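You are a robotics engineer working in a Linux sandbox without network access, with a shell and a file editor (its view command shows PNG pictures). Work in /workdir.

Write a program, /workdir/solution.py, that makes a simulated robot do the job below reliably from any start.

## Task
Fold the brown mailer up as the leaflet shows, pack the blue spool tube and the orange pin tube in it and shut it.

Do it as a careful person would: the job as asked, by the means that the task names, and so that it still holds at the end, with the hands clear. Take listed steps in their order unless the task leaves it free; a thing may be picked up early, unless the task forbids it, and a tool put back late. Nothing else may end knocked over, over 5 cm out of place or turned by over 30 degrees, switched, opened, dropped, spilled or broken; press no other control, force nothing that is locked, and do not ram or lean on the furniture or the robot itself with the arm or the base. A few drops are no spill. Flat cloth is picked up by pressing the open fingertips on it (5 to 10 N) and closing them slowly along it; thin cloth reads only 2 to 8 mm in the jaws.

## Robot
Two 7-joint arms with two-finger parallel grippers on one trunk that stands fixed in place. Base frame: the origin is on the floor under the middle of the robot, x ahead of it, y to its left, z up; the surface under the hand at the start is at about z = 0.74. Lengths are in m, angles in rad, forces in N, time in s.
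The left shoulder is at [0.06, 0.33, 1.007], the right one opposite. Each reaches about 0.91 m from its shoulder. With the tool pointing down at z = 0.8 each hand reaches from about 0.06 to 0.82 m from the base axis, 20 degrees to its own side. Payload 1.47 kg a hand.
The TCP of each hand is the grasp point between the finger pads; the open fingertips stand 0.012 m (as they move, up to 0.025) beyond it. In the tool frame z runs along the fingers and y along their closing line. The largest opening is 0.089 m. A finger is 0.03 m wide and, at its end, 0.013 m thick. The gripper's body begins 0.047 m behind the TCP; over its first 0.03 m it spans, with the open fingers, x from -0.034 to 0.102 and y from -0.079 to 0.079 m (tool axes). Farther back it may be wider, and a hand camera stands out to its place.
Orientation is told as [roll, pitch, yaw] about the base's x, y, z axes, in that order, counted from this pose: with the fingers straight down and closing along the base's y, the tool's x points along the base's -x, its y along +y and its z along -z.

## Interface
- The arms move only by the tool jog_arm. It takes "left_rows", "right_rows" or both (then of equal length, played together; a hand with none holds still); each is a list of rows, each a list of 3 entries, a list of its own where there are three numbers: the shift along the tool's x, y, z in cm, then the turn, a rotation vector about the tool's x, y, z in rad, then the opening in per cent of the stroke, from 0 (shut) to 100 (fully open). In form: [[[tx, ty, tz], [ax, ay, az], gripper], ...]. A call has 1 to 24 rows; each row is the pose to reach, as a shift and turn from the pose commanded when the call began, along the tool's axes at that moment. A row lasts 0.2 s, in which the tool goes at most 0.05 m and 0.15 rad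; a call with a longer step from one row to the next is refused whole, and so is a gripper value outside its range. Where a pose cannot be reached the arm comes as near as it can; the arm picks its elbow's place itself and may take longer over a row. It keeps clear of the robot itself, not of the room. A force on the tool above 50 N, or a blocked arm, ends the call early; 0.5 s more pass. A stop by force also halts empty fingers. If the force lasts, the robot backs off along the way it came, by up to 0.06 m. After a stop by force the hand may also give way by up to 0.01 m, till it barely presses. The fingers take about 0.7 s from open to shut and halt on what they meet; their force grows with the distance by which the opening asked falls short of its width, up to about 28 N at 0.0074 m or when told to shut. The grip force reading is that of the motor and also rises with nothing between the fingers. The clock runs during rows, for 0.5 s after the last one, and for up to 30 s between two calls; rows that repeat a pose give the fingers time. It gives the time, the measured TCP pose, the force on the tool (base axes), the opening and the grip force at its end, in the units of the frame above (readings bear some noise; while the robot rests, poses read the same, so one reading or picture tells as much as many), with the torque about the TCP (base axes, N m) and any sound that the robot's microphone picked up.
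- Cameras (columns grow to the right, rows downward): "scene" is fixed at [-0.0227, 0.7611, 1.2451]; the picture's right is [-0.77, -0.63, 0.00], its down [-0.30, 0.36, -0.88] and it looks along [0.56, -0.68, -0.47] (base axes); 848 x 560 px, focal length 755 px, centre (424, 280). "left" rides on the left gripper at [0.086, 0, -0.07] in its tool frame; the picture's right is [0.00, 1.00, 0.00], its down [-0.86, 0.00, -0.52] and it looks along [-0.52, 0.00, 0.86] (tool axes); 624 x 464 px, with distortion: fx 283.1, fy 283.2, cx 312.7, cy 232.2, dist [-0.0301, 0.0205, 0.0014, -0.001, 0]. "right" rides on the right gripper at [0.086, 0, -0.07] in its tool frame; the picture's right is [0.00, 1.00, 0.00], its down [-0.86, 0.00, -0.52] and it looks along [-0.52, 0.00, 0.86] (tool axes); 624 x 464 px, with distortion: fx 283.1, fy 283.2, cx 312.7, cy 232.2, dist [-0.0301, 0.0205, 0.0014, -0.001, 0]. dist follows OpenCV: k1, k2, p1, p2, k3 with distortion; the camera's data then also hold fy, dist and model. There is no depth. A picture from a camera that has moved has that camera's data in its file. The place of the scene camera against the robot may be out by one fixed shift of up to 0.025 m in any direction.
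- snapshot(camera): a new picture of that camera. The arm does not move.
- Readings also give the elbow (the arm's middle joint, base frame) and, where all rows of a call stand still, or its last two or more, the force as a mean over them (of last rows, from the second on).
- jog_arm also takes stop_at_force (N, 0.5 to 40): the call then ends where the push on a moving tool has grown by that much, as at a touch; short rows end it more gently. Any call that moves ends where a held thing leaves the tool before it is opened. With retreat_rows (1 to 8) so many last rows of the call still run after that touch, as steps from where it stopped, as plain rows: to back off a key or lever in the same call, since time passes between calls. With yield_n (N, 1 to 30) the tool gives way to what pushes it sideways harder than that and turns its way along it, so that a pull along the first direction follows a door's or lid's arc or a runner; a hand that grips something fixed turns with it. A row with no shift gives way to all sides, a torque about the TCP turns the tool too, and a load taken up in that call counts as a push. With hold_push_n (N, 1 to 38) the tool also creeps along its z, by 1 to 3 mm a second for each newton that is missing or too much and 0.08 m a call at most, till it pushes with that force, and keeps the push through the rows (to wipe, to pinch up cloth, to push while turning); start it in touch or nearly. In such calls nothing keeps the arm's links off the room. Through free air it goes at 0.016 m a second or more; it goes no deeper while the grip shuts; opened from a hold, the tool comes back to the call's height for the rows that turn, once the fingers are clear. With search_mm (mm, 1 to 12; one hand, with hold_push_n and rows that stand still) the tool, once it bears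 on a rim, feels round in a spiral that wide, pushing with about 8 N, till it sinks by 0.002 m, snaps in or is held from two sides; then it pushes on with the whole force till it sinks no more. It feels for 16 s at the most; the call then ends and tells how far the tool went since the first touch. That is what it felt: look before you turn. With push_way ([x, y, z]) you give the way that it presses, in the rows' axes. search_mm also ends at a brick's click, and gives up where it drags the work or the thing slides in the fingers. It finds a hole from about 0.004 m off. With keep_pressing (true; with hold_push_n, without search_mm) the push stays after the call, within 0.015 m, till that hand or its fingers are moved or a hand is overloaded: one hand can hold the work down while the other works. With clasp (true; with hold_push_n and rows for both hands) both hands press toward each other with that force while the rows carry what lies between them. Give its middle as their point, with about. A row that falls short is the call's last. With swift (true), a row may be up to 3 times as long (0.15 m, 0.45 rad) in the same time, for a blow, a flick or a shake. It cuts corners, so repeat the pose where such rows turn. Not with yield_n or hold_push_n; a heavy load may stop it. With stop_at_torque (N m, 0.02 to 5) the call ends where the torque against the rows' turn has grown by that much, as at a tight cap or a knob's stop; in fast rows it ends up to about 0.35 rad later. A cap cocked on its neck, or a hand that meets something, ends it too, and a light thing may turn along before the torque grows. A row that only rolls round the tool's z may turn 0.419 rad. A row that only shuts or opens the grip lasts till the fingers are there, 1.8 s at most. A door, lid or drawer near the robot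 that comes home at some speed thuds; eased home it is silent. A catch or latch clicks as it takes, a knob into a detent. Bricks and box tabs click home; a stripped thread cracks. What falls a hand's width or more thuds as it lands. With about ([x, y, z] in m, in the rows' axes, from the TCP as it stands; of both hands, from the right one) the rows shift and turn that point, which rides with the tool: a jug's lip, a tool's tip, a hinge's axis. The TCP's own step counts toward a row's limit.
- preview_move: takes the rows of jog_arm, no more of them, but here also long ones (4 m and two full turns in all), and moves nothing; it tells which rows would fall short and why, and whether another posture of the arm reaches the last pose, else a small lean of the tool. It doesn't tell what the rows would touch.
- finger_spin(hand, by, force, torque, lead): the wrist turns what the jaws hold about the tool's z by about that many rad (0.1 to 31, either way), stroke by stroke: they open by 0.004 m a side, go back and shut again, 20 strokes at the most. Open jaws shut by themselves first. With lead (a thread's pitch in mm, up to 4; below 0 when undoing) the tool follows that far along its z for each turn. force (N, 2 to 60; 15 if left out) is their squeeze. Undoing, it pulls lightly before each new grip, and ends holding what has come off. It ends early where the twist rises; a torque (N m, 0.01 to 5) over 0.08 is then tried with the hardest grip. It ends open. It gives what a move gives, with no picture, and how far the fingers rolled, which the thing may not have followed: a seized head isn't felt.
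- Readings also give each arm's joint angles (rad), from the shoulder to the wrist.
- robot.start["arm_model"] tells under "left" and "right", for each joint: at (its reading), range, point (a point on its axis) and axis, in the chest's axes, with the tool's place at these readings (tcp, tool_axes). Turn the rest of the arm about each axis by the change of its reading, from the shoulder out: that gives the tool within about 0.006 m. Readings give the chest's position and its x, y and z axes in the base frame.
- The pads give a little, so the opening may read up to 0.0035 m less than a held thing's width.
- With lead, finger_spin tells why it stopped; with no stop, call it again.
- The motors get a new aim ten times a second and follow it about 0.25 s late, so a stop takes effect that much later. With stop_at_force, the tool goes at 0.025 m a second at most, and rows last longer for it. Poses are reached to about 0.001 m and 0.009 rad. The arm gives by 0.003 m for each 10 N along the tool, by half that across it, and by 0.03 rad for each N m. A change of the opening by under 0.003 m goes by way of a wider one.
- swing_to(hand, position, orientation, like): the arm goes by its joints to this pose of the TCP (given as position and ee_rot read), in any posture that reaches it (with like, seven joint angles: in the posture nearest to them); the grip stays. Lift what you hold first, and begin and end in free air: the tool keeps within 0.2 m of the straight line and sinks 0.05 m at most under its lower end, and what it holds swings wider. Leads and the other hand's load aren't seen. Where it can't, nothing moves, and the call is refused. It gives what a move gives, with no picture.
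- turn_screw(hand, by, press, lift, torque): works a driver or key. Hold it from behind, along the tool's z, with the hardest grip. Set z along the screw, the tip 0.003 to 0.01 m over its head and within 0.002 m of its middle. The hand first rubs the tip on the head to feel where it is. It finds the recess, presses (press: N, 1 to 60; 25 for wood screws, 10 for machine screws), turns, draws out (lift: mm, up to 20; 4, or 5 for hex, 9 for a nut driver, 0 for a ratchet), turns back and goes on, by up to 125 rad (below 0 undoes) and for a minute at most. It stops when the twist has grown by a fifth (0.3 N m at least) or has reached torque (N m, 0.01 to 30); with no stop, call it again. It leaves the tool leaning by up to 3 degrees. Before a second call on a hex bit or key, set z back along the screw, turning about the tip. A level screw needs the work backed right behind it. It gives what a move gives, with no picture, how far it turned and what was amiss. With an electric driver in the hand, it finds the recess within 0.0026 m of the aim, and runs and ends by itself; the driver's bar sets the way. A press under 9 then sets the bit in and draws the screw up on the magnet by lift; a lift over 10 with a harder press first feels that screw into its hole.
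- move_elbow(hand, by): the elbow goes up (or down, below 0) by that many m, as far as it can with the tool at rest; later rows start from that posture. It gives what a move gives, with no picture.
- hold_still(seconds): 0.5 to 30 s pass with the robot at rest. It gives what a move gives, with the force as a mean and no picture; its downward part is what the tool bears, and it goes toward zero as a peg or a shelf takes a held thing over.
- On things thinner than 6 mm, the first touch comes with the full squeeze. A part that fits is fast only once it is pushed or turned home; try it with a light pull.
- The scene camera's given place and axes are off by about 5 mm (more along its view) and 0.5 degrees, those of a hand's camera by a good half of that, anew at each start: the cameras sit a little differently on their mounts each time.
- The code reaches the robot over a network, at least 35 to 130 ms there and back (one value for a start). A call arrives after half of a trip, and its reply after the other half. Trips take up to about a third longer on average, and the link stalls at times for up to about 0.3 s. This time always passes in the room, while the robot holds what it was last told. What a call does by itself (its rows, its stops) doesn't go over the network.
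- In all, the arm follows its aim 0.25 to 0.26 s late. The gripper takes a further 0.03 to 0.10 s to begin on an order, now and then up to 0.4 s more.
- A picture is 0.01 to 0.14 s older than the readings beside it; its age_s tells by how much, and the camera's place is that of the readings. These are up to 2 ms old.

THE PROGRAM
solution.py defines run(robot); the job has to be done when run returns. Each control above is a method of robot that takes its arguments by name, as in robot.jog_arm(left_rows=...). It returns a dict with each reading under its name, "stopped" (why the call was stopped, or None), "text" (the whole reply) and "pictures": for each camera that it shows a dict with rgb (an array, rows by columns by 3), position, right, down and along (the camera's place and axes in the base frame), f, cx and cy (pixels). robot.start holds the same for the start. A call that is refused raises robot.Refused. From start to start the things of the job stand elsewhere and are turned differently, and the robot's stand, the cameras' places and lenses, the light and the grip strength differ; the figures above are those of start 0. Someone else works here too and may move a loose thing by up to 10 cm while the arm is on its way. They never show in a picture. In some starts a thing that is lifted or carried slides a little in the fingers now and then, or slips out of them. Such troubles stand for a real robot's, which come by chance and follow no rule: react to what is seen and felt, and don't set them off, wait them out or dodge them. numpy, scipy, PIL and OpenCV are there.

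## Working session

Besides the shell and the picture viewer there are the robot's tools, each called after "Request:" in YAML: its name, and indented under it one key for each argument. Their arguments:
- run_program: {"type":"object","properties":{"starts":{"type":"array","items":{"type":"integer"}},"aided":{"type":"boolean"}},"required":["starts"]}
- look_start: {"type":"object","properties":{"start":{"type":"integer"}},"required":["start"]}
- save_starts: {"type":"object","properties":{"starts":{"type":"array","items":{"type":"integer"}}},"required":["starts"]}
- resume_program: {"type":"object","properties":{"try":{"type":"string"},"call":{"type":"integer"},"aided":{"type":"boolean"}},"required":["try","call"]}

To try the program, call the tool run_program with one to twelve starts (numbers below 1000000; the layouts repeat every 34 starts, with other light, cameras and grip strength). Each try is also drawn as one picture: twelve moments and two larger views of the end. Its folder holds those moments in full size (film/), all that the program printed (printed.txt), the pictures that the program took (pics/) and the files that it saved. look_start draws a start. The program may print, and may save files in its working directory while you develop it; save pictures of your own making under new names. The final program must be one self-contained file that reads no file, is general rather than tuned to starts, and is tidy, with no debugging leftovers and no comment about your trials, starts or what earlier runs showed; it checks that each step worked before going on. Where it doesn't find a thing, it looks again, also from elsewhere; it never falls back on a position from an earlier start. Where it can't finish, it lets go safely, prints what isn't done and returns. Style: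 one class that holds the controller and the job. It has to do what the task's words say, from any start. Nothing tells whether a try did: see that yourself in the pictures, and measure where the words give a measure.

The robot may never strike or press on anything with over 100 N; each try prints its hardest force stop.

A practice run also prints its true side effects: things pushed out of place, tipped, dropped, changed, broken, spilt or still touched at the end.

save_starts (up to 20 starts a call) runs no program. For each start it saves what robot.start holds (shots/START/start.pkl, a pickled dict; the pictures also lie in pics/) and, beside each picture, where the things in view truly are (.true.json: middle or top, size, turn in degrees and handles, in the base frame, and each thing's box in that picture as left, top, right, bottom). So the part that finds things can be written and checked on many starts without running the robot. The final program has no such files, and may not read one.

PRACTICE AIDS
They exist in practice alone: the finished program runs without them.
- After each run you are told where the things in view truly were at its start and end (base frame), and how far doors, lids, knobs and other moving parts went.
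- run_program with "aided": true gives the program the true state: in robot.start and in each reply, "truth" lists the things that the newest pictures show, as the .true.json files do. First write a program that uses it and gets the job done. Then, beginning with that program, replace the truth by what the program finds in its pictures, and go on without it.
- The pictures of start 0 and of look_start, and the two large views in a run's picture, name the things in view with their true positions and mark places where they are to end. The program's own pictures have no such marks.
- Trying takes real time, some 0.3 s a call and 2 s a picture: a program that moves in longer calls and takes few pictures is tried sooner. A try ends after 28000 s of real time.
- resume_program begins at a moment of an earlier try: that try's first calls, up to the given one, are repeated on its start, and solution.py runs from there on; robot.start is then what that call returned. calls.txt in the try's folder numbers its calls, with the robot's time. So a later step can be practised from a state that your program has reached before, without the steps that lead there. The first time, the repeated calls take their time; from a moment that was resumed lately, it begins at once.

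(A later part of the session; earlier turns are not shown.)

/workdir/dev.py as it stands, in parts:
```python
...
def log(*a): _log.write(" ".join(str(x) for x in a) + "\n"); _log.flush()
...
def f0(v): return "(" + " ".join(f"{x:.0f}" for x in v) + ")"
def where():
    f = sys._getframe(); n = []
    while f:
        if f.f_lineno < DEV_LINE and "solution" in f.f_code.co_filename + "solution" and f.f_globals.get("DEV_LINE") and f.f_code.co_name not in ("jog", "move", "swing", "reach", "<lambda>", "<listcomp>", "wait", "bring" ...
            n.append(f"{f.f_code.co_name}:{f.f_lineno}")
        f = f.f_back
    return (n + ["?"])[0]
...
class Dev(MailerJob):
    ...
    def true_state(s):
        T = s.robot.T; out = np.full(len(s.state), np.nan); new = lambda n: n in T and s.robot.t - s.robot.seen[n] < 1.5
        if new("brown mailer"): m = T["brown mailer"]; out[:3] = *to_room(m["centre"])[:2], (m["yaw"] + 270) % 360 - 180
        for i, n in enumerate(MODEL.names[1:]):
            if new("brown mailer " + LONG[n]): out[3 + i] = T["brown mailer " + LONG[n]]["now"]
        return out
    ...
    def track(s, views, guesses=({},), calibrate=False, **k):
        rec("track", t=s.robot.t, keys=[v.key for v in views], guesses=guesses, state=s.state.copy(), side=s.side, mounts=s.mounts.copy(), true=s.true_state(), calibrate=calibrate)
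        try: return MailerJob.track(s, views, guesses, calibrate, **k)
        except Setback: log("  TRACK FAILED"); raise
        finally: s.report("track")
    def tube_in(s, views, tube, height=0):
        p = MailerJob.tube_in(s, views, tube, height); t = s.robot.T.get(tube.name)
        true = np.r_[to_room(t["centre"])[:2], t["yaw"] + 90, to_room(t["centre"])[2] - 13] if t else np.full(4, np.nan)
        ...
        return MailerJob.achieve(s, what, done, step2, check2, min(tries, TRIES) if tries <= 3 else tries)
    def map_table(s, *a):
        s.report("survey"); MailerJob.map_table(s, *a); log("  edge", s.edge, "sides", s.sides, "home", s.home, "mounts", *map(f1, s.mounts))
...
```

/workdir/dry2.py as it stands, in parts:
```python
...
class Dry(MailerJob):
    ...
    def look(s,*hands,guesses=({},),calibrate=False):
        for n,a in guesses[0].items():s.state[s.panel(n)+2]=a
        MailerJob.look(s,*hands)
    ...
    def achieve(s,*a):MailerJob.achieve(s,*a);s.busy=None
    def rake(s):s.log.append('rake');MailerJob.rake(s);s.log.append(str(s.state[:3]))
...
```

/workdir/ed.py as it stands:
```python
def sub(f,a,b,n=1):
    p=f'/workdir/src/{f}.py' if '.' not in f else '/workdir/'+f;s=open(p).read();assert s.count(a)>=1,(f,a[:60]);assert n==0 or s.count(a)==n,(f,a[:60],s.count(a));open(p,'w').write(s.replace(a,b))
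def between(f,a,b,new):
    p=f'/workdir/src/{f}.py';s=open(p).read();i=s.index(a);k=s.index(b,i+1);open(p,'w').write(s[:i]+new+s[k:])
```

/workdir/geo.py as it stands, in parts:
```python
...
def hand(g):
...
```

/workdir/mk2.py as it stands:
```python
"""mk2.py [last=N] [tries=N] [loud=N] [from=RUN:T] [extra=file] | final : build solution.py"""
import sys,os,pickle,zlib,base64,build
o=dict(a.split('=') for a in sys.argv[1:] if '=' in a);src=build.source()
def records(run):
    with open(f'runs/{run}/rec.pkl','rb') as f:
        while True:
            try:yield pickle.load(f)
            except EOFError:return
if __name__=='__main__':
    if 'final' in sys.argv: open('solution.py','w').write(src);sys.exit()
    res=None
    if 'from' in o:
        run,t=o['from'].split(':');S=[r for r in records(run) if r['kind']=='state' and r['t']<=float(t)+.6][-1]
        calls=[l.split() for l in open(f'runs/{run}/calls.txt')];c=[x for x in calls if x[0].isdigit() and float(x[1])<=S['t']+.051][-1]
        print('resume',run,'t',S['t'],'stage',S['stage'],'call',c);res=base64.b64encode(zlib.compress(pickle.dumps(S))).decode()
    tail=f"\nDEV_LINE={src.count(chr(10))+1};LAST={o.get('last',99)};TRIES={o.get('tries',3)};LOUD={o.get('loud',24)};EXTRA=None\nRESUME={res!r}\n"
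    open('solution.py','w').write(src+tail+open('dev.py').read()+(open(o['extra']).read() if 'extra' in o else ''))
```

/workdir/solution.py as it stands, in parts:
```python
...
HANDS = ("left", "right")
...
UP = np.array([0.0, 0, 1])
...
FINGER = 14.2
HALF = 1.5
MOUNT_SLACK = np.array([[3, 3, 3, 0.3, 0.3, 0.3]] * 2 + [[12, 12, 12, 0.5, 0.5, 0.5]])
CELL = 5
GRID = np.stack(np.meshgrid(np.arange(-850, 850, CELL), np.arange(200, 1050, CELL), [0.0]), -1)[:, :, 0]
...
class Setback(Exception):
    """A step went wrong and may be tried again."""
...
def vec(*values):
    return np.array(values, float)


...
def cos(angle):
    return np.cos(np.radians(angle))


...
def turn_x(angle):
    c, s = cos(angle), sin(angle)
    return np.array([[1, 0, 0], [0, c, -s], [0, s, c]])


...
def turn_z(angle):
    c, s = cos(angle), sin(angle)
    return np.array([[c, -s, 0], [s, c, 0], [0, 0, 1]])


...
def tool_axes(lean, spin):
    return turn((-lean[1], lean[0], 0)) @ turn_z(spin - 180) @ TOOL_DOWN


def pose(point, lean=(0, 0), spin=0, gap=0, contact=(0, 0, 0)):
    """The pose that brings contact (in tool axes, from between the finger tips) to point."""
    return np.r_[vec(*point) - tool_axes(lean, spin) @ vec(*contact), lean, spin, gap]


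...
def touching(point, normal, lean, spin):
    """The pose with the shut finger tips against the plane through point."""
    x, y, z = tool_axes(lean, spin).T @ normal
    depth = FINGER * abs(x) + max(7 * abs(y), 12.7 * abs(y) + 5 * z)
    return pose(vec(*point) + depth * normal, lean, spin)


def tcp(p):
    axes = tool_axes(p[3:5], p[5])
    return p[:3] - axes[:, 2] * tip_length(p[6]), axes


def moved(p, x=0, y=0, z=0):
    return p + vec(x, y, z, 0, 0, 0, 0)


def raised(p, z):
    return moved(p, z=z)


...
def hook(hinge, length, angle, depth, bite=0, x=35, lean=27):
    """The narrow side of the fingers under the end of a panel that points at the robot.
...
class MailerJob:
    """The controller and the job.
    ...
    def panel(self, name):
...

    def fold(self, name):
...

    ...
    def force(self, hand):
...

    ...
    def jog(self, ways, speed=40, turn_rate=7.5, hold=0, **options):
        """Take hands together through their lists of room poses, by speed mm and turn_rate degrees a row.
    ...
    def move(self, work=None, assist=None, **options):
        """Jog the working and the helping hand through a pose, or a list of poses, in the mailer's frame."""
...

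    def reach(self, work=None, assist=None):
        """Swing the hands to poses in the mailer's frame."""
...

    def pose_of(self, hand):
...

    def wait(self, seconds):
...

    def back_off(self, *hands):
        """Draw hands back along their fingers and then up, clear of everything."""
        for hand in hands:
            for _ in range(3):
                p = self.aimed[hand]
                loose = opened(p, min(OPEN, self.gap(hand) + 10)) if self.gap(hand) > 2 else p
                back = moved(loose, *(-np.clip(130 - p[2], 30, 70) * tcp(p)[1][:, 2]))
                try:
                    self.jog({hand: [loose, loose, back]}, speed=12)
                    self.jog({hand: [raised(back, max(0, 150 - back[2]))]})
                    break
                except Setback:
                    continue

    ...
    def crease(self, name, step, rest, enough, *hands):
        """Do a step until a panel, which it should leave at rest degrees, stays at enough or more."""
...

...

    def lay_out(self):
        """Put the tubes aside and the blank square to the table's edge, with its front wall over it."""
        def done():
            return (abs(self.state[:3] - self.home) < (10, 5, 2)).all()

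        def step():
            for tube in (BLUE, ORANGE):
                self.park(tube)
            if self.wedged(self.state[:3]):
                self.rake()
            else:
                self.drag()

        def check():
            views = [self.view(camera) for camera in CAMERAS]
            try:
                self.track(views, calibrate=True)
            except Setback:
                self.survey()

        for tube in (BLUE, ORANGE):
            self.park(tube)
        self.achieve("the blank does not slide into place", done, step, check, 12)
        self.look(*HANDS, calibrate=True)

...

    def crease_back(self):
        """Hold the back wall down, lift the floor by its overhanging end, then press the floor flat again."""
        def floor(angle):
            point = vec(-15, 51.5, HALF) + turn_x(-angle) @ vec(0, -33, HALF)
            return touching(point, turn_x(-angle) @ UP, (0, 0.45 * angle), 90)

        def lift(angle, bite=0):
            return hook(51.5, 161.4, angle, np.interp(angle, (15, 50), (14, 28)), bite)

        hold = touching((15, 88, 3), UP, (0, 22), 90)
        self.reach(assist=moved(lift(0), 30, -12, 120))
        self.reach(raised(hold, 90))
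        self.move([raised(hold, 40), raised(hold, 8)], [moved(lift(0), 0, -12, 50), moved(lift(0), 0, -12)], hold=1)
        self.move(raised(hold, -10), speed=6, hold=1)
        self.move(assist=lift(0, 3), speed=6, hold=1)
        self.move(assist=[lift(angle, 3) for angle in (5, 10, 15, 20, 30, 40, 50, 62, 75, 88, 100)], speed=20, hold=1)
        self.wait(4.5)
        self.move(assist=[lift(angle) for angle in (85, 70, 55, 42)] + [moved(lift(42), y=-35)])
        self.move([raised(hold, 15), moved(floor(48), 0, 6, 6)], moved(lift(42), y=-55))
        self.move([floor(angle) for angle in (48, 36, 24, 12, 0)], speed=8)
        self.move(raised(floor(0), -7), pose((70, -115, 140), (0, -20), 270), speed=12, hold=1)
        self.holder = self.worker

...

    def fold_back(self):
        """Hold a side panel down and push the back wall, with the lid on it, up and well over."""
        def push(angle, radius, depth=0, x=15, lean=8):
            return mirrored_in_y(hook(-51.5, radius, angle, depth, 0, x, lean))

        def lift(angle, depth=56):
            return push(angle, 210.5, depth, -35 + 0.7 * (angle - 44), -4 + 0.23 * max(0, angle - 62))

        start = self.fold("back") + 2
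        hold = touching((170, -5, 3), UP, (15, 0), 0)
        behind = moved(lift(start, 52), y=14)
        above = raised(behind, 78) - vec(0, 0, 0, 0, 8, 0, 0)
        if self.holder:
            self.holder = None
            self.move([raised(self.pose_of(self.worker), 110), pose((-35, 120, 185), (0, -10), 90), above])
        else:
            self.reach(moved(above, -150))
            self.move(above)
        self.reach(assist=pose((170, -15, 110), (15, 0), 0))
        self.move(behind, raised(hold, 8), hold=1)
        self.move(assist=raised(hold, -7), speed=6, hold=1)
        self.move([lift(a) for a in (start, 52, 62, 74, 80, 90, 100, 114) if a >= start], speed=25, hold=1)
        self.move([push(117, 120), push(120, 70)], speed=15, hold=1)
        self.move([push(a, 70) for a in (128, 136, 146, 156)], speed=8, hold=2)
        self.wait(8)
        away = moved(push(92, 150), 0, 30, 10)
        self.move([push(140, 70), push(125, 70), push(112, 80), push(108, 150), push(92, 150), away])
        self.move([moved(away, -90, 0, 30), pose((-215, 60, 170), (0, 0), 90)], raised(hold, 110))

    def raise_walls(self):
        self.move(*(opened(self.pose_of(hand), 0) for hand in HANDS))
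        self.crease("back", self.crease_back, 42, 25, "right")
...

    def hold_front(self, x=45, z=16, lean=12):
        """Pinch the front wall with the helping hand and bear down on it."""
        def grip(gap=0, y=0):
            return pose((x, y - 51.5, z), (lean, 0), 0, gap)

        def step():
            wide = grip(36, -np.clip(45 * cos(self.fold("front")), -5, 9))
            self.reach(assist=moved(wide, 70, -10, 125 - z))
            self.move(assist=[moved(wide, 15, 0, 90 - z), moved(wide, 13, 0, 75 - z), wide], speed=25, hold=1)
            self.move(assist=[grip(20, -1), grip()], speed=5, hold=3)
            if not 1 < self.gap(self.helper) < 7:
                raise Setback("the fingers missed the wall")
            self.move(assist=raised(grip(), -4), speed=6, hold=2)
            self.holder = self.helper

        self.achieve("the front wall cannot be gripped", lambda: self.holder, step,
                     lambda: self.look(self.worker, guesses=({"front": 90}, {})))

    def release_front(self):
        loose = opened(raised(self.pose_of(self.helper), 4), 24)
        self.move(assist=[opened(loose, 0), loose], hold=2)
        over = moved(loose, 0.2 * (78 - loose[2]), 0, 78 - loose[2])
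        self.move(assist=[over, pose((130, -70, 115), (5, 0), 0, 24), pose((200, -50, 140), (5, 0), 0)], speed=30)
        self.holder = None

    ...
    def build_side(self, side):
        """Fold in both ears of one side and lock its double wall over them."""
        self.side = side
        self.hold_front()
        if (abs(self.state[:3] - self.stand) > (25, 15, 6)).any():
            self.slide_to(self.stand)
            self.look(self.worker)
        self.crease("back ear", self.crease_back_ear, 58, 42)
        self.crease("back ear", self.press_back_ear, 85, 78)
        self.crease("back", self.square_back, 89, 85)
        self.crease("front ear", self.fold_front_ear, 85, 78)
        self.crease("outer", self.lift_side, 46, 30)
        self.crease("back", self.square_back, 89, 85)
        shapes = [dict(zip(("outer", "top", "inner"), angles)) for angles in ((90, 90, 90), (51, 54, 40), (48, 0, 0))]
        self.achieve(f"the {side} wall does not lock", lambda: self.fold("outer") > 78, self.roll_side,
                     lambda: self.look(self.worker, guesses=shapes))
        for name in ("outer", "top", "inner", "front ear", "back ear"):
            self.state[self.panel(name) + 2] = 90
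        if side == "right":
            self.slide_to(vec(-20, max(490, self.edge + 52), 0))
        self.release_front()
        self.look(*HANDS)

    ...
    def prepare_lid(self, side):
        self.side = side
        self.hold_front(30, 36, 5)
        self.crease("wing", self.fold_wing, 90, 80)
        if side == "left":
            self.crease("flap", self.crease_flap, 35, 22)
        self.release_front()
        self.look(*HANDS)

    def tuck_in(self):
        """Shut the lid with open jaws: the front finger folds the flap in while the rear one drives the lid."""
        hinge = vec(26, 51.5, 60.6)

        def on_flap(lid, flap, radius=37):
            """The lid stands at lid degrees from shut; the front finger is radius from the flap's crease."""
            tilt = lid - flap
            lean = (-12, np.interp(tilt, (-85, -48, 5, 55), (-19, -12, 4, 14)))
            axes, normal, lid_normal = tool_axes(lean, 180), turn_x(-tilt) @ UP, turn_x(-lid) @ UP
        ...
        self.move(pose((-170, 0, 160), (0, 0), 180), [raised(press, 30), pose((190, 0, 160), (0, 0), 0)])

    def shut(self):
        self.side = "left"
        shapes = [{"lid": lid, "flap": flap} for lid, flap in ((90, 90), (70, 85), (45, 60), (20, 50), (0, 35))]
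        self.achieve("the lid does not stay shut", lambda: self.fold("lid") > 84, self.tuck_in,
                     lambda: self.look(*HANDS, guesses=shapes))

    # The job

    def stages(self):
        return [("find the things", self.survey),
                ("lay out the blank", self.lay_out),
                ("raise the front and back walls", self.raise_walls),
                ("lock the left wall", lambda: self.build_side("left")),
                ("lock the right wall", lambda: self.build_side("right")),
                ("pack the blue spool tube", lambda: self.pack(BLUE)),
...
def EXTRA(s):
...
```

```bash
cd /workdir; cp -r src src_044; cat > /tmp/p1.py <<'EOF'
import sys; sys.path.insert(0,'/workdir')
from ed import *
sub('c2_ctl','''    def back_off(self, *hands):''','''    def bear_down(self, hand, push):
        """Press down with a hand that is about in touch, and ease off what it pushes sideways."""
        for _ in range(4):
            excess = self.force(hand) - push * UP
            if np.linalg.norm(excess) < 2.5:
                return
            self.jog({hand: [moved(self.aimed[hand], *0.55 * excess)]}, speed=6, hold=3)
        if self.force(hand)[2] < 0.6 * push:
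            raise Setback("the hand does not bear on the card")

    def back_off(self, *hands):''')
sub('c2_ctl','''            try:
                step()
            except Setback:
                self.back_off(*(hand''','''            try:
                if self.holder == self.helper and not self.pinching():
                    self.release_front()
                    self.hold_front()
                step()
            except Setback:
                self.back_off(*(hand''')
sub('e_lay','''    def lay_out(self):
        """Put the tubes aside and the blank square to the table's edge, with its front wall over it."""
        def done():
            return (abs(self.state[:3] - self.home) < (10, 5, 2)).all()

''','''    def at_home(self, leeway=1):
        return (abs(self.state[:3] - self.home) < leeway * vec(10, 5, 2)).all()

    def lay_out(self):
        """Put the tubes aside and the blank square to the table's edge, with its front wall over it."""
''')
sub('e_lay','"the blank does not slide into place", done,','"the blank does not slide into place", self.at_home,')
between('f_fold','    def crease_back(self):','    def fold_back(self):','''    def on_floor(self, angle):
        """The shut fingers on the floor, when that is turned up by angle about the back wall's crease."""
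        point = vec(-15, 51.5, HALF) + turn_x(-angle) @ vec(0, -33, HALF)
        return touching(point, turn_x(-angle) @ UP, (0, 0.45 * angle), 90)

    def crease_back(self):
        """Hold the back wall down, lift the floor by its overhanging end, then press the floor flat again."""
        def lift(angle, bite=0):
            return hook(51.5, 161.4, angle, np.interp(angle, (15, 50), (14, 28)), bite)

        if self.holder:
            self.holder = None
            self.back_off(self.worker)
        if not self.at_home(2):
            self.lay_out()
        hold = touching((15, 88, 3), UP, (0, 22), 90)
        self.reach(assist=moved(lift(0), 30, -12, 120))
        self.reach(raised(hold, 90))
        self.move([raised(hold, 40), raised(hold, 8)], [moved(lift(0), 0, -12, 50), moved(lift(0), 0, -12)], hold=1)
        self.move(raised(hold, -6), speed=6, hold=3)
        self.bear_down(self.worker, 18)
        self.move(assist=lift(0, 3), speed=6, hold=1)
        self.move(assist=[lift(angle, 3) for angle in (5, 10, 15, 20, 30, 40, 50, 62, 75, 88, 100)], speed=20, hold=1)
        self.wait(4.5)
        self.move(assist=[lift(angle) for angle in (85, 70, 55, 42)] + [moved(lift(42), y=-35)])
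        self.move([raised(hold, 15), moved(self.on_floor(48), 0, 6, 6)], moved(lift(42), y=-55))
        self.move([self.on_floor(angle) for angle in (48, 36, 24, 12, 0)], speed=8)
        self.move(raised(self.on_floor(0), -7), pose((70, -115, 140), (0, -20), 270), speed=12, hold=1)
        self.holder = self.worker

    def fold_front(self):
        """Hook the front wall from under the table's edge and bend it well over, so that it springs back upright."""
        def lift(angle, depth=14, bite=0):
            over = max(0, angle - 90)
            return hook(-51.5, 58.4, angle, depth, bite, 38 + 0.15 * over, 27 + 0.22 * over)

        if not self.holder:
            self.reach(raised(self.on_floor(0), 130))
            self.move(raised(self.on_floor(0), 10), speed=20, hold=1)
            self.move(raised(self.on_floor(0), -5), speed=6, hold=3)
            self.holder = self.worker
        self.bear_down(self.worker, 14)
        start = max(0, self.fold("front") - 4)
        self.reach(assist=moved(lift(start), 30, -15, 110))
        self.move(assist=[moved(lift(start), 0, -15, 50), moved(lift(start), 0, -12)], hold=1)
        self.move(assist=lift(start, bite=5), speed=6, hold=1)
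        self.move(assist=[lift(a, bite=6 - a / 10) for a in (10, 20, 30, 45, 60) if a > start]
                  + [lift(a, 12) for a in (75, 90, 105, 120, 135, 144)], speed=12, hold=2)
        self.wait(8)
        self.move(assist=[lift(120), lift(95), lift(78), moved(lift(78), 0, -10, 10), moved(lift(78), 80, -10, 65)])

''')
sub('f_fold','''        self.move(assist=raised(hold, -7), speed=6, hold=1)
''','''        self.move(assist=raised(hold, -6), speed=6, hold=3)
        self.bear_down(self.helper, 15)
''')
sub('f_fold','''        self.move([moved(away, -90, 0, 30), pose((-215, 60, 170), (0, 0), 90)], raised(hold, 110))
''','''        self.move([moved(away, -90, 0, 30), pose((-215, 60, 170), (0, 0), 90)], raised(hold, 110))
        for side in HANDS:
            self.state[self.panel(f"{side} back ear") + 2] = -13
''')
between('f_fold','    def hold_front(','    def release_front','''    def pinching(self):
        return 1 < self.gap(self.helper) < 7

    def hold_front(self):
        """Pinch the front wall with the helping hand and bear down on it; higher up once the box is full."""
        x, z, lean = (30, 36, 5) if min(self.fold(f"{side} outer") for side in HANDS) > 70 else (45, 16, 12)

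        def grip(gap=0, y=0):
            return pose((x, y - 51.5, z), (lean, 0), 0, gap)

        def step():
            wide = grip(36, -np.clip(45 * cos(self.fold("front")), -5, 9))
            self.reach(assist=moved(wide, 70, -10, 125 - z))
            self.move(assist=[moved(wide, 15, 0, 90 - z), moved(wide, 13, 0, 75 - z), wide], speed=25, hold=1)
            self.move(assist=[grip(20, -1), grip()], speed=5, hold=3)
            if not self.pinching():
                raise Setback("the fingers missed the wall")
            self.move(assist=raised(grip(), -4), speed=6, hold=2)
            self.holder = self.helper

        self.achieve("the front wall cannot be gripped", lambda: self.holder, step,
                     lambda: self.look(self.worker, guesses=({"front": 90}, {})))

''')
sub('f_fold','self.hold_front(30, 36, 5)','self.hold_front()')
between('f_fold','    def tuck_in(self):','    # The job','''    def steady_box(self):
        """Bear down on the side wall with both fingers of the helping hand."""
        press = pose((97, -8, 65), (20, 0), 0, 40)
        self.reach(assist=moved(press, 80, 0, 70))
        self.move(assist=[moved(press, 10, 0, 30), raised(press, 5)], hold=1)
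        self.move(assist=raised(press, -6), speed=5, hold=3)
        self.bear_down(self.helper, 18)

    def on_flap(self, lid, flap, radius=37):
        """Open jaws with the front finger on the flap, radius from its crease, and the rear one on the lid."""
        tilt = lid + flap - 90
        lean = (-12, np.interp(tilt, (-55, -5, 48, 85), (14, 4, -12, -19)))
        axes, normal, lid_normal = tool_axes(lean, 180), turn_x(tilt) @ UP, turn_x(lid - 90) @ UP
        inner = normal @ axes[:, 1] > 0
        point = (LID_HINGE + turn_x(lid) @ (99.4 * UP) + turn_x(tilt) @ vec(0, -radius - 7 * inner, HALF)
                 + normal * FINGER * abs(normal @ axes[:, 0]) + 7 * inner * axes[:, 1])
        gap = 56
        if lid > 35:
            gap = (lid_normal @ (LID_HINGE - point) + np.interp(lid, (52, 62), (2, 0))
                   + FINGER * abs(lid_normal @ axes[:, 0])) / (lid_normal @ axes[:, 1])
        return pose(point, lean, 180, gap, (0, -gap / 2, 0))

    def press_lid(self, start, radius):
        """Push the lid home with the rear finger, radius from its hinge, and keep it there for a while."""
        def on_lid(lid):
            lean = (-12, np.interp(lid, (75, 82, 90, 94), (-15, -8, -2, 0)))
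            lift = HALF + FINGER * abs(turn_x(lid - 90) @ UP @ tool_axes(lean, 180)[:, 0])
            return pose(LID_HINGE + turn_x(lid) @ vec(0, lift, radius), lean, 180, 52, (0, 26, 0))

        if self.pose_of(self.worker)[2] > 125:
            self.move([raised(on_lid(start), 50), raised(on_lid(start), 10)], hold=1)
        self.move([on_lid(lid) for lid in (start, 82, 90, 94, 97) if lid >= start], speed=4, hold=2)
        self.wait(6)
        self.move(raised(on_lid(90), 60), speed=8)

    def tuck_in(self):
        """Shut the lid with open jaws: the front finger folds the flap in while the rear one drives the lid."""
        lid, flap = self.fold("back") + self.fold("lid") - 90, self.fold("flap")
        self.steady_box()
        self.reach(pose((-170, 30, 240), (-10, 0), 180))
        if lid > 62 and flap > 85:
            self.press_lid(lid, 70)
        else:
            above = self.on_flap(lid, flap)
            self.move([pose((-60, 40, 260), (-10, 0), 180), raised(above, 45), raised(above, 10)], hold=1)
            if lid < 20:
                self.move([above] + [self.on_flap(*a) for a in ((2, 45), (3, 55), (3, 65), (4, 75), (5, 85))
                                     if a[1] > flap], speed=8, hold=3)
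                self.move([self.on_flap(*a) for a in ((15, 85), (28, 85), (40, 85), (52, 86))], speed=8, hold=3)
            else:
                self.move([above, self.on_flap(58, max(flap, 65)), self.on_flap(56, max(flap, 80))], speed=8, hold=3)
            self.move([self.on_flap(54, 98), self.on_flap(55, 111)], speed=8, hold=3)
            last = self.on_flap(74, 103, 18)
            self.move([self.on_flap(*a) for a in ((59, 112, 36), (63, 112, 34), (68, 110, 27))] + [last], speed=6, hold=3)
            self.press_lid(75, np.linalg.norm((last[:3] + tcp(last)[1][:, 1] * last[6] / 2 - LID_HINGE)[1:]))
        self.move(pose((-170, 0, 160), (0, 0), 180), [raised(self.pose_of(self.helper), 40), pose((190, 0, 160))])

    def shut(self):
        self.side = "left"
        shapes = [{"lid": lid, "flap": flap} for lid, flap in ((90, 90), (75, 102), (52, 65), (25, 50), (0, 35))]
        self.achieve("the lid does not stay shut", lambda: self.fold("lid") > 84, self.tuck_in,
                     lambda: self.look(*HANDS, guesses=shapes))

''')
sub('a_head','HALF = 1.5\n','HALF = 1.5\nLID_HINGE = np.array([26, 51.5, 60.6])\n')
sub('dev.py','''    def map_table(s, *a):''','''    def move(s, *a, **k):
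        MailerJob.move(s, *a, **k); w = where()
        if w.split(":")[0] in WATCH and s.robot.T:
            for c in ("scene", s.helper): s.robot.snapshot(camera=c)
            t = s.true_state(); d = t[:3] - s.state[:3]; g = lambda n: t[s.panel(n) + 2]
            names = ("lid", "flap", "left wing", "right wing") if s.stage > 6 else ("outer", "top", "inner", "back", "front")
            log(f"  watch {s.robot.t:.0f} {w} d{f0(d)}", f0([g(n) for n in names]), *(f"F{f0(turn_z(-s.state[2]) @ s.force(h))}" for h in (s.worker, s.helper)), f"g{s.gap(s.worker):.1f}")
    def map_table(s, *a):''')
sub('dev.py','"wait", "bring")','"wait", "bring", "bear_down")')
sub('mk2.py',';EXTRA=None',';WATCH={o.get(\'watch\',\'\').split(\',\')};EXTRA=None')
EOF
python3 /tmp/p1.py; cat dry2.py | head -60; python3 mk2.py watch=tuck_in,press_lid; python3 -m py_compile solution.py
```

```text
"""dry2.py full|lay starts... : the real program against a kinematic stand-in"""
import sys,build,tr,geo,pickle
exec(build.source())
np.set_printoptions(precision=0,suppress=True,linewidth=200)
c1={};exec(open('core1.py').read().replace("_f=open('log.txt','w')","").replace("_q=open('q.txt','w')",""),c1)
EDGE={i:390 for i in(2,7,11,13,24,30)};EDGE.update({i:440 for i in(3,6,9,10,20,21,23,26,29,31,33)});EDGE.update({0:295,15:295,16:295,18:270,26:416,3:420})
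WALL=[480,635,645,645,485,490,545,640,635,685,535,690,635,590,630,535,535,540,635,685,690,540,585,590,700,590,640,625,650,500,645,630,635,595]
SHORT=dict(zip(MODEL.names[1:],'fw bw lid tuck lfe lbe lw lo lt li rfe rbe rw ro rt ri'.split()))
def segd(a,b,c,d):
    u=np.linspace(0,1,8)[:,None];return np.linalg.norm((a+(b-a)*u)[:,None]-(c+(d-c)*u)[None],axis=2).min()
class Fake:
    class Refused(Exception):pass
    def __init__(s,i):
        s.start=tr.start(i);s.i=i;s.q={h:np.array(s.start[h+'_joint angles']) for h in HANDS};s.t=0;s.notes={}
        s.p={h:(np.array(s.start[h+'_position']),TOOL_DOWN.copy()) for h in HANDS};s.g={h:OPEN for h in HANDS}
    def read(s):
        r={'stopped':None,'text':'','t':s.t}
        for h in HANDS:r.update({h+'_position':s.p[h][0],h+'_ee_rot':Rotation.from_matrix(s.p[h][1]@TOOL_DOWN).as_euler('xyz'),h+'_finger_gap':s.g[h]/1000,h+'_joint angles':s.q[h],h+'_wrist_force':np.zeros(3)})
        return r
    def note(s,k,v,mx=False):
        f=sys._getframe();n=[]
        while f:
            if f.f_code.co_filename=='<string>' and f.f_code.co_name not in('jog','move','swing','reach','achieve','crease','<lambda>','run','bring'):n.append(f'{f.f_code.co_name}:{f.f_lineno}')
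            f=f.f_back
        d=s.notes.setdefault((n+['survey'])[0]+(' R' if s.job.side=='right' else ''),{});d[k]=(max if mx else min)(d.get(k,v),v)
    def check(s,hands,box):
        J={h:forward(h,s.q[h]) for h in HANDS};ps={h:(to_room(J[h][0]),TO_ROOM@J[h][1],s.g[h]/.888) for h in HANDS};job=s.job
        for h in hands:
            m=np.minimum(s.q[h]-JOINT_LOW,JOINT_HIGH-s.q[h]);j=m.argmin()
            if m[j]<.15:s.note(f'{h[0]}q{j+1}',round(m[j],2))
            P=geo.hpts(ps[h]);x=max(-1000*J[h][2][3:,1].min()+65,P[:,0].max())
            if WALL[s.i]-x<25:s.note(h[0]+'wall',round(WALL[s.i]-x))
            if job.clear is not None:
                Q=P-np.c_[0*P[:,0],np.minimum(P[:,2],265)*.73-15,0*P[:,0]];Q=Q[Q[:,2]<280];c=((Q[:,:2]-GRID[0,0,:2])/CELL).astype(int).clip(0,(339,169))
                if s.leaf[c[:,1],c[:,0]].any():s.note(h[0]+'LEAF',1)
            for t in (BLUE,ORANGE):
                if t.name in job.tubes and not(h==t.hand and job.busy is t):
                    pl=job.tubes[t.name];Q=(P-np.r_[pl[:2],13])@turn_z(pl[2]);d=(abs(Q)-(t.length/2,13,13)).max(1).min()
                    if d<15 and pl[3]==0:s.note(h[0]+t.name[:4],round(d))
            if box and P[:,2].min()<8:s.note(h[0]+'LOW',round(P[:,2].min()))
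            if job.state[3:].any() or box:
                M=turn_z(-job.state[2]);p=(M@(ps[h][0]-np.r_[job.state[:2],0]),M@ps[h][1],ps[h][2]);A={SHORT[n]:a for n,a in zip(MODEL.names[1:],job.state[3:])}
                if box and job.state[3:].any():
                    for d,n,part in geo.clear(p,A,lim=10)[:1]:s.note(f'{h[0]}-{n}-{part}',d)
        if np.linalg.norm(ps['left'][0]-ps['right'][0])<300:
            d=geo.hh(ps['left'],ps['right'])
            if d[0]<12:s.note('hh',round(d[0]))
        A,B=J['left'][2],J['right'][2];d=min(segd(A[i],A[k],B[j],B[l]) for i,k in((3,4),(5,6)) for j,l in((3,4),(5,6)))
        if d<.125:s.note('arms',round(d,2))
    def jog_arm(s,left_rows=None,right_rows=None,**kw):
        R={h:r for h,r in(('left',left_rows),('right',right_rows)) if r};p0=dict(s.p);n=len(left_rows or right_rows);assert n<=24;last=dict(p0)
        for i in range(n):
            for h,r in R.items():
                new=(p0[h][0]+p0[h][1]@r[i][0]/100,p0[h][1]@Rotation.from_rotvec(r[i][1]).as_matrix())
                assert np.linalg.norm(new[0]-s.p[h][0])<.05 and Rotation.from_matrix(new[1]@s.p[h][1].T).magnitude()<.15
                s.p[h]=new;s.g[h]=r[i][2]*.888
            if i==n-1 or any(np.linalg.norm(s.p[h][0]-last[h][0])>.025 or abs(s.p[h][1]-last[h][1]).max()>.15 for h in R):
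                for h in R:
                    s.q[h],e=c1['ik'](h,*s.p[h],s.q[h],k=0,n=10)
                    if e>.002:s.note(h[0]+'REACH',round(e*1000),True)
```

```bash
cd /workdir; sed -n 60,140p dry2.py | cut -c1-260
```

```text
                    if e>.002:s.note(h[0]+'REACH',round(e*1000),True)
                last=dict(s.p);s.check(R,False)
        s.t+=n*.2+.6;return s.read()
    def swing_to(s,hand,position,orientation,like):
        q0=s.q[hand];s.p[hand]=(np.array(position),Rotation.from_euler('xyz',orientation).as_matrix()@TOOL_DOWN)
        e=np.linalg.norm(forward(hand,like)[0]-position)
        if e>.002:s.note(hand[0]+'REACH',round(e*1000),True)
        if abs(q0[2])>.8 and s.t>9:s.note(hand[0]+'drift',round(q0[2],2));s.note('q',str(np.round(q0*100))+str(s.job.state[3:]))
        for u in np.linspace(0,1,9)[1:]:s.q[hand]=q0+(np.array(like)-q0)*u;s.check([hand],True)
        s.t+=1.5+abs(like-q0).max();return s.read()
    def hold_still(s,seconds):s.t+=seconds;return s.read()
class Dry(MailerJob):
    busy=None;n=0
    def view(s,camera,picture=None): return MailerJob.view(s,camera,picture) if picture else None
    def survey(s):
        i=s.robot.i;T=tr.things(i);st,s.mounts=pickle.load(open('flatfit.pkl','rb'))[i];s.state=st*np.r_[1,1,1,np.zeros(16)]
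        vs=[s.view(c,s.robot.start['pictures'][c]) for c in CAMERAS];s.true={t.name:np.r_[tr.pose(T[t.name]),0] for t in(BLUE,ORANGE)}
        xs,ys=GRID[0,:,0],GRID[:,0,1];rect=((GRID[...,0]<WALL[i])&(GRID[...,0]>WALL[i]-1200)&(GRID[...,1]>EDGE.get(i,340))).astype('u1')
        seen=np.any([sample(v.free,project(v,GRID)[0])>.9 for v in vs],0);tab=cells_showing(vs,*TABLE_TINT)
        non=rect&seen&(1-tab)&(1-(cells_showing(vs,0,0)&grown(mailer_footprint(s.state),5,5)))&(GRID[...,1]>640)
        non=cv2.morphologyEx(non.astype('u1'),cv2.MORPH_OPEN,np.ones((9,21),'u1'));s.robot.leaf=leaf=np.maximum.accumulate(non&(abs(GRID[...,0]-WALL[i]+620)<260),0)
        global cells_showing_
        old=cells_showing;globals()['cells_showing']=lambda v,r,y:(rect&(1-leaf))*np.uint8(r<0)
        s.map_table(0,0);globals()['cells_showing']=old
        s.bring({"left":pose((-200,470,300),(0,10),-90),"right":pose((200,470,300),(0,10),270)})
        x,y=np.clip(s.state[:2],(-120,480),(120,600))
        s.bring({"left":pose((x-150,y,220),spin=90),"right":pose((x+150,y,220),spin=90)})
        s.log=[f'{i} home{s.home[:2]}'];s.sweep=s.needed_room();s.first=s.state.copy();s.t0=dict(s.true)
    def tube_in(s,views,tube,height=0):return s.true[tube.name]
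    def track(s,views,guesses=({},),calibrate=False):pass
    def look(s,*hands,guesses=({},),calibrate=False):
        for n,a in guesses[0].items():s.state[s.panel(n)+2]=a
        MailerJob.look(s,*hands)
    def gap(s,h):
        g=MailerJob.gap(s,h);return max(g,3) if not s.busy else g+8*(abs(g-18)<1 or abs(g-74)<1)
    def pick(s,tube,by_ends):s.busy=tube;s.log.append(tube.name[0]);return MailerJob.pick(s,tube,by_ends)
    def set_down(s,tube,way,down,gap):
        MailerJob.set_down(s,tube,way,down,gap);s.true[tube.name]=s.tubes[tube.name]=np.r_[down[:2],down[5]+90*(down[6]>50),3*s.state[3:].any()];s.log.append('' if s.state[3:].any() else str(down[:2]))
    def achieve(s,*a):MailerJob.achieve(s,*a);s.busy=None
    def rake(s):s.log.append('rake');MailerJob.rake(s);s.log.append(str(s.state[:3]))
    def drag(s):s.n+=1;MailerJob.drag(s)
ims=[]
for i in map(int,sys.argv[2:]):
    r=Fake(i);j=r.job=Dry(r);st=j.stages()
    try:
        for k,(n,f) in enumerate(st):
            if sys.argv[1]=='lay' and k==2:j.state[3:]=90;j.state[5:7]=0;j.state[[9,15]]=0;j.state[:2]=(-20,490);j.move(*(opened(j.pose_of(h),0) for h in HANDS));j.look(*HANDS)
            if k==2:parked=dict(j.tubes)
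            if sys.argv[1]=='full' or k in(0,1,5,6):f()
    except Unfinished as e:print('UNFINISHED',e);parked=dict(j.tubes)
    print(*j.log,'drags',j.n,'t',round(r.t),'LEAF-SWEPT' if (j.sweep&r.leaf).any() else '')
    for k,v in r.notes.items():print('   ',k,' '.join(f'{a}={b}' for a,b in v.items()))
    im=np.stack([j.clear*90+j.sweep*60]*3,-1);im[mailer_footprint(j.first)>0]=(80,130,180);im[r.leaf>0]=255
    for t,c in((BLUE,(255,80,0)),(ORANGE,(0,120,255))):im[footprint(tube_corners(t,j.t0[t.name]))>0]=np.array(c)//2;im[footprint(tube_corners(t,parked[t.name]))>0]=c
    im=im[::-1][30:160,20:320].copy();cv2.putText(im,str(i),(5,15),0,.5,(0,0,255));ims.append(im)
while len(ims)%5:ims.append(0*im)
cv2.imwrite(f'view/d{sys.argv[2]}.png',np.vstack([np.hstack(ims[k:k+5]) for k in range(0,len(ims),5)]))
```

```bash
cd /workdir; python3 - <<'EOF'
from ed import *
sub('dry2.py',"    def rake(s):","    def bear_down(s,h,p):pass\n    def rake(s):")
EOF
time python3 dry2.py full 25 2>&1 | tail -30
```

```text
25 home[-40. 412.] b [-425.  515.] o [345. 490.] b  o  drags 2 t 642 LEAF-SWEPT
    crease_back:1131 hh=5
real	1m13.468s
user	1m11.371s
sys	0m0.658s
```

Request:
run_program:
  starts: [1,2,3,4,5,6,7,8,9,10,11,15]
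  aided: true

```text
start 1: the program ran to its end; ended at 980 s after 555 calls; force stops 1, the hardest at 50 N; side effects: none; picture: runs/047_start1/film.png
truly, at the start (base frame, m): brown mailer middle [0.478, 0.058, 0.741], turned -120.0 degrees; blue spool tube middle [0.525, 0.263, 0.753], turned -127.0 degrees; brown mailer inside top [0.482, 0.056, 0.743], turned -120.0 degrees; orange pin tube middle [0.496, -0.29, 0.753], turned -79.0 degrees; brown mailer left front ear middle [0.464, 0.191, 0.741], turned to -0.0 degrees (shut 90.0, open 0.0); brown mailer left wall top middle [0.554, 0.188, 0.741], turned to -0.0 degrees (shut 90.0, open 0.0); brown mailer left outer wall middle [0.538, 0.16, 0.741], turned to -0.0 degrees (shut 90.0, open 0.0); brown mailer left inner wall middle [0.57, 0.216, 0.741], turned to -0.0 degrees (shut 90.0, open 0.0); brown mailer right inner wall middle [0.386, -0.1, 0.741], turned to -0.0 degrees (shut 90.0, open 0.0); brown mailer right wall top middle [0.402, -0.072, 0.741], turned to -0.0 degrees (shut 90.0, open 0.0); brown mailer right back ear middle [0.493, -0.075, 0.741], turned to 0.0 degrees (shut 90.0, open 0.0); brown mailer right outer wall middle [0.419, -0.044, 0.741], turned to -0.0 degrees (shut 90.0, open 0.0); brown mailer front wall middle [0.409, 0.099, 0.741], turned to 0.0 degrees (shut 90.0, open 0.0); brown mailer right lid wing middle [0.567, -0.108, 0.741], turned to 0.0 degrees (shut 90.0, open 0.0); brown mailer left back ear middle [0.601, 0.111, 0.741], turned to 0.0 degrees (shut 90.0, open 0.0); brown mailer right front ear middle [0.355, 0.005, 0.741], turned to -0.0 degrees (shut 90.0, open 0.0)
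truly, at the end (base frame, m): brown mailer middle [0.497, 0.018, 0.741], turned -93.0 degrees; blue spool tube middle [0.507, 0.015, 0.756], turned 87.0 degrees; orange pin tube middle [0.473, 0.02, 0.756], turned -93.0 degrees; brown mailer right lid wing middle [0.489, -0.058, 0.811], turned to 91.0 degrees (shut 90.0, open 0.0); brown mailer left lid wing middle [0.498, 0.095, 0.811], turned to 90.8 degrees (shut 90.0, open 0.0); brown mailer right wall top middle [0.492, -0.067, 0.801], turned to 88.0 degrees (shut 90.0, open 0.0); brown mailer left wall top middle [0.502, 0.103, 0.801], turned to 85.7 degrees (shut 90.0, open 0.0); brown mailer right outer wall middle [0.492, -0.07, 0.771], turned to 89.5 degrees (shut 90.0, open 0.0); brown mailer left outer wall middle [0.502, 0.106, 0.771], turned to 89.5 degrees (shut 90.0, open 0.0); brown mailer right inner wall middle [0.492, -0.063, 0.772], turned to 91.3 degrees (shut 90.0, open 0.0); brown mailer left inner wall middle [0.502, 0.099, 0.772], turned to 93.6 degrees (shut 90.0, open 0.0); brown mailer tuck flap middle [0.439, 0.022, 0.858], turned to 31.6 degrees (shut 90.0, open 0.0); brown mailer lid middle [0.506, 0.017, 0.829], turned to 54.2 degrees (shut 90.0, open 0.0); brown mailer back wall middle [0.548, 0.015, 0.771], turned to 91.3 degrees (shut 90.0, open 0.0); brown mailer front wall middle [0.446, 0.021, 0.771], turned to 90.0 degrees (shut 90.0, open 0.0); leaflet middle [0.88, 0.036, 0.873], turned -84.0 degrees
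truly, parts that move: brown mailer left front ear turns from 90 (shut) to 0 (open) degrees: -0 at the start, -6 to 157.4 on the way, 89.4 at the end; brown mailer left wall top turns from 90 (shut) to 0 (open) degrees: -0 at the start, -0.3 to 98.7 on the way, 85.7 at the end; brown mailer left outer wall turns from 90 (shut) to 0 (open) degrees: -0 at the start, -0.1 to 90.4 on the way, 89.5 at the end; brown mailer left inner wall turns from 90 (shut) to 0 (open) degrees: -0 at the start, -0 to 109.6 on the way, 93.6 at the end; brown mailer right inner wall turns from 90 (shut) to 0 (open) degrees: -0 at the start, -22.5 to 109.9 on the way, 91.3 at the end; brown mailer right wall top turns from 90 (shut) to 0 (open) degrees: -0 at the start, -12.9 to 90.3 on the way, 88 at the end; brown mailer right back ear turns from 90 (shut) to 0 (open) degrees: 0 at the start, -34.6 to 161.2 on the way, 89.6 at the end; brown mailer right outer wall turns from 90 (shut) to 0 (open) degrees: -0 at the start, -0 to 90.5 on the way, 89.5 at the end
Stopped: the lid does not stay shut. Not done: shut the lid.

start 2: the program ran to its end; ended at 949 s after 494 calls; force stops 0; side effects: none; picture: runs/047_start2/film.png
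truly, at the start (base frame, m): brown mailer middle [0.578, 0.021, 0.741], turned -50.0 degrees; blue spool tube middle [0.564, 0.268, 0.753], turned 165.0 degrees; brown mailer inside top [0.581, 0.024, 0.743], turned -50.0 degrees; orange pin tube middle [0.512, -0.318, 0.753], turned 107.0 degrees; brown mailer left inner wall middle [0.46, 0.161, 0.741], turned to -0.0 degrees (shut 90.0, open 0.0); brown mailer front wall middle [0.516, -0.031, 0.741], turned to 0.0 degrees (shut 90.0, open 0.0); brown mailer right front ear middle [0.586, -0.112, 0.741], turned to -0.0 degrees (shut 90.0, open 0.0); brown mailer left wall top middle [0.481, 0.137, 0.741], turned to -0.0 degrees (shut 90.0, open 0.0); brown mailer left outer wall middle [0.502, 0.111, 0.741], turned to -0.0 degrees (shut 90.0, open 0.0); brown mailer left front ear middle [0.448, 0.052, 0.741], turned to -0.0 degrees (shut 90.0, open 0.0); brown mailer left back ear middle [0.569, 0.155, 0.741], turned to 0.0 degrees (shut 90.0, open 0.0); brown mailer right outer wall middle [0.654, -0.069, 0.741], turned to -0.0 degrees (shut 90.0, open 0.0); brown mailer right wall top middle [0.675, -0.094, 0.741], turned to -0.0 degrees (shut 90.0, open 0.0); brown mailer left lid wing middle [0.637, 0.2, 0.741], turned to 0.0 degrees (shut 90.0, open 0.0); brown mailer right inner wall middle [0.696, -0.119, 0.741], turned to -0.0 degrees (shut 90.0, open 0.0); brown mailer back wall middle [0.64, 0.074, 0.741], turned to -0.0 degrees (shut 90.0, open 0.0)
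truly, at the end (base frame, m): brown mailer middle [0.509, 0.016, 0.741], turned -97.0 degrees; orange pin tube middle [0.484, 0.019, 0.756], turned 84.0 degrees; brown mailer right lid wing middle [0.496, -0.059, 0.812], turned to 92.4 degrees (shut 90.0, open 0.0); brown mailer left lid wing middle [0.515, 0.092, 0.812], turned to 92.4 degrees (shut 90.0, open 0.0); brown mailer right wall top middle [0.498, -0.069, 0.8], turned to 92.6 degrees (shut 90.0, open 0.0); brown mailer left wall top middle [0.519, 0.101, 0.8], turned to 92.2 degrees (shut 90.0, open 0.0); brown mailer right outer wall middle [0.498, -0.072, 0.771], turned to 89.6 degrees (shut 90.0, open 0.0); brown mailer left outer wall middle [0.519, 0.104, 0.771], turned to 89.5 degrees (shut 90.0, open 0.0); brown mailer right inner wall middle [0.499, -0.065, 0.771], turned to 86.7 degrees (shut 90.0, open 0.0); brown mailer left inner wall middle [0.518, 0.097, 0.771], turned to 87.1 degrees (shut 90.0, open 0.0); brown mailer tuck flap middle [0.452, 0.023, 0.855], turned to 40.5 degrees (shut 90.0, open 0.0); brown mailer lid middle [0.518, 0.015, 0.829], turned to 53.7 degrees (shut 90.0, open 0.0); brown mailer back wall middle [0.559, 0.01, 0.771], turned to 91.3 degrees (shut 90.0, open 0.0); brown mailer front wall middle [0.458, 0.022, 0.771], turned to 91.3 degrees (shut 90.0, open 0.0)
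truly, parts that move: brown mailer left inner wall turns from 90 (shut) to 0 (open) degrees: -0 at the start, -0 to 109.7 on the way, 87.1 at the end; brown mailer front wall turns from 90 (shut) to 0 (open) degrees: 0 at the start, 0 to 137.6 on the way, 91.3 at the end; brown mailer right front ear turns from 90 (shut) to 0 (open) degrees: -0 at the start, -5.8 to 159.2 on the way, 89.9 at the end; brown mailer left wall top turns from 90 (shut) to 0 (open) degrees: -0 at the start, -0 to 99.2 on the way, 92.2 at the end; brown mailer left outer wall turns from 90 (shut) to 0 (open) degrees: -0 at the start, -0.1 to 90.4 on the way, 89.5 at the end; brown mailer left front ear turns from 90 (shut) to 0 (open) degrees: -0 at the start, -5.8 to 160.1 on the way, 89.4 at the end; brown mailer left back ear turns from 90 (shut) to 0 (open) degrees: 0 at the start, -31.7 to 149.2 on the way, 89.5 at the end; brown mailer right outer wall turns from 90 (shut) to 0 (open) degrees: -0 at the start, -0.1 to 90.5 on the way, 89.6 at the end
Stopped: the lid does not stay shut. Not done: shut the lid.

start 3: the program ran to its end; ended at 896 s after 488 calls; force stops 0; side effects: none; picture: runs/047_start3/film.png
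truly, at the start (base frame, m): brown mailer middle [0.614, -0.039, 0.741], turned -122.0 degrees; blue spool tube middle [0.547, 0.287, 0.753], turned 88.0 degrees; brown mailer inside top [0.617, -0.041, 0.743], turned -122.0 degrees; orange pin tube middle [0.614, -0.266, 0.753], turned -28.0 degrees; brown mailer left front ear middle [0.603, 0.094, 0.741], turned to -0.0 degrees (shut 90.0, open 0.0); brown mailer right inner wall middle [0.518, -0.194, 0.741], turned to -0.0 degrees (shut 90.0, open 0.0); brown mailer right wall top middle [0.534, -0.167, 0.741], turned to -0.0 degrees (shut 90.0, open 0.0); brown mailer right front ear middle [0.49, -0.088, 0.741], turned to -0.0 degrees (shut 90.0, open 0.0); brown mailer left inner wall middle [0.71, 0.116, 0.741], turned to -0.0 degrees (shut 90.0, open 0.0); brown mailer left wall top middle [0.693, 0.089, 0.741], turned to -0.0 degrees (shut 90.0, open 0.0); brown mailer right outer wall middle [0.552, -0.139, 0.741], turned to -0.0 degrees (shut 90.0, open 0.0); brown mailer left outer wall middle [0.676, 0.061, 0.741], turned to -0.0 degrees (shut 90.0, open 0.0); brown mailer front wall middle [0.545, 0.003, 0.741], turned to 0.0 degrees (shut 90.0, open 0.0); brown mailer right back ear middle [0.625, -0.172, 0.741], turned to 0.0 degrees (shut 90.0, open 0.0); brown mailer left back ear middle [0.738, 0.01, 0.741], turned to 0.0 degrees (shut 90.0, open 0.0); brown mailer right lid wing middle [0.699, -0.207, 0.741], turned to 0.0 degrees (shut 90.0, open 0.0)
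truly, at the end (base frame, m): brown mailer middle [0.521, 0.018, 0.741], turned -98.0 degrees; blue spool tube middle [0.534, 0.012, 0.756], turned 81.0 degrees; brown mailer left lid wing middle [0.528, 0.093, 0.812], turned to 92.5 degrees (shut 90.0, open 0.0); brown mailer right lid wing middle [0.507, -0.058, 0.812], turned to 89.4 degrees (shut 90.0, open 0.0); brown mailer left wall top middle [0.533, 0.102, 0.8], turned to 91.7 degrees (shut 90.0, open 0.0); brown mailer right wall top middle [0.509, -0.067, 0.8], turned to 89.8 degrees (shut 90.0, open 0.0); brown mailer left outer wall middle [0.533, 0.105, 0.771], turned to 89.5 degrees (shut 90.0, open 0.0); brown mailer right outer wall middle [0.509, -0.07, 0.771], turned to 89.6 degrees (shut 90.0, open 0.0); brown mailer left inner wall middle [0.532, 0.098, 0.772], turned to 87.6 degrees (shut 90.0, open 0.0); brown mailer right inner wall middle [0.51, -0.063, 0.772], turned to 89.5 degrees (shut 90.0, open 0.0); brown mailer tuck flap middle [0.464, 0.026, 0.856], turned to 38.2 degrees (shut 90.0, open 0.0); brown mailer lid middle [0.53, 0.016, 0.829], turned to 53.5 degrees (shut 90.0, open 0.0); brown mailer front wall middle [0.471, 0.025, 0.771], turned to 91.3 degrees (shut 90.0, open 0.0); brown mailer back wall middle [0.571, 0.011, 0.771], turned to 91.3 degrees (shut 90.0, open 0.0)
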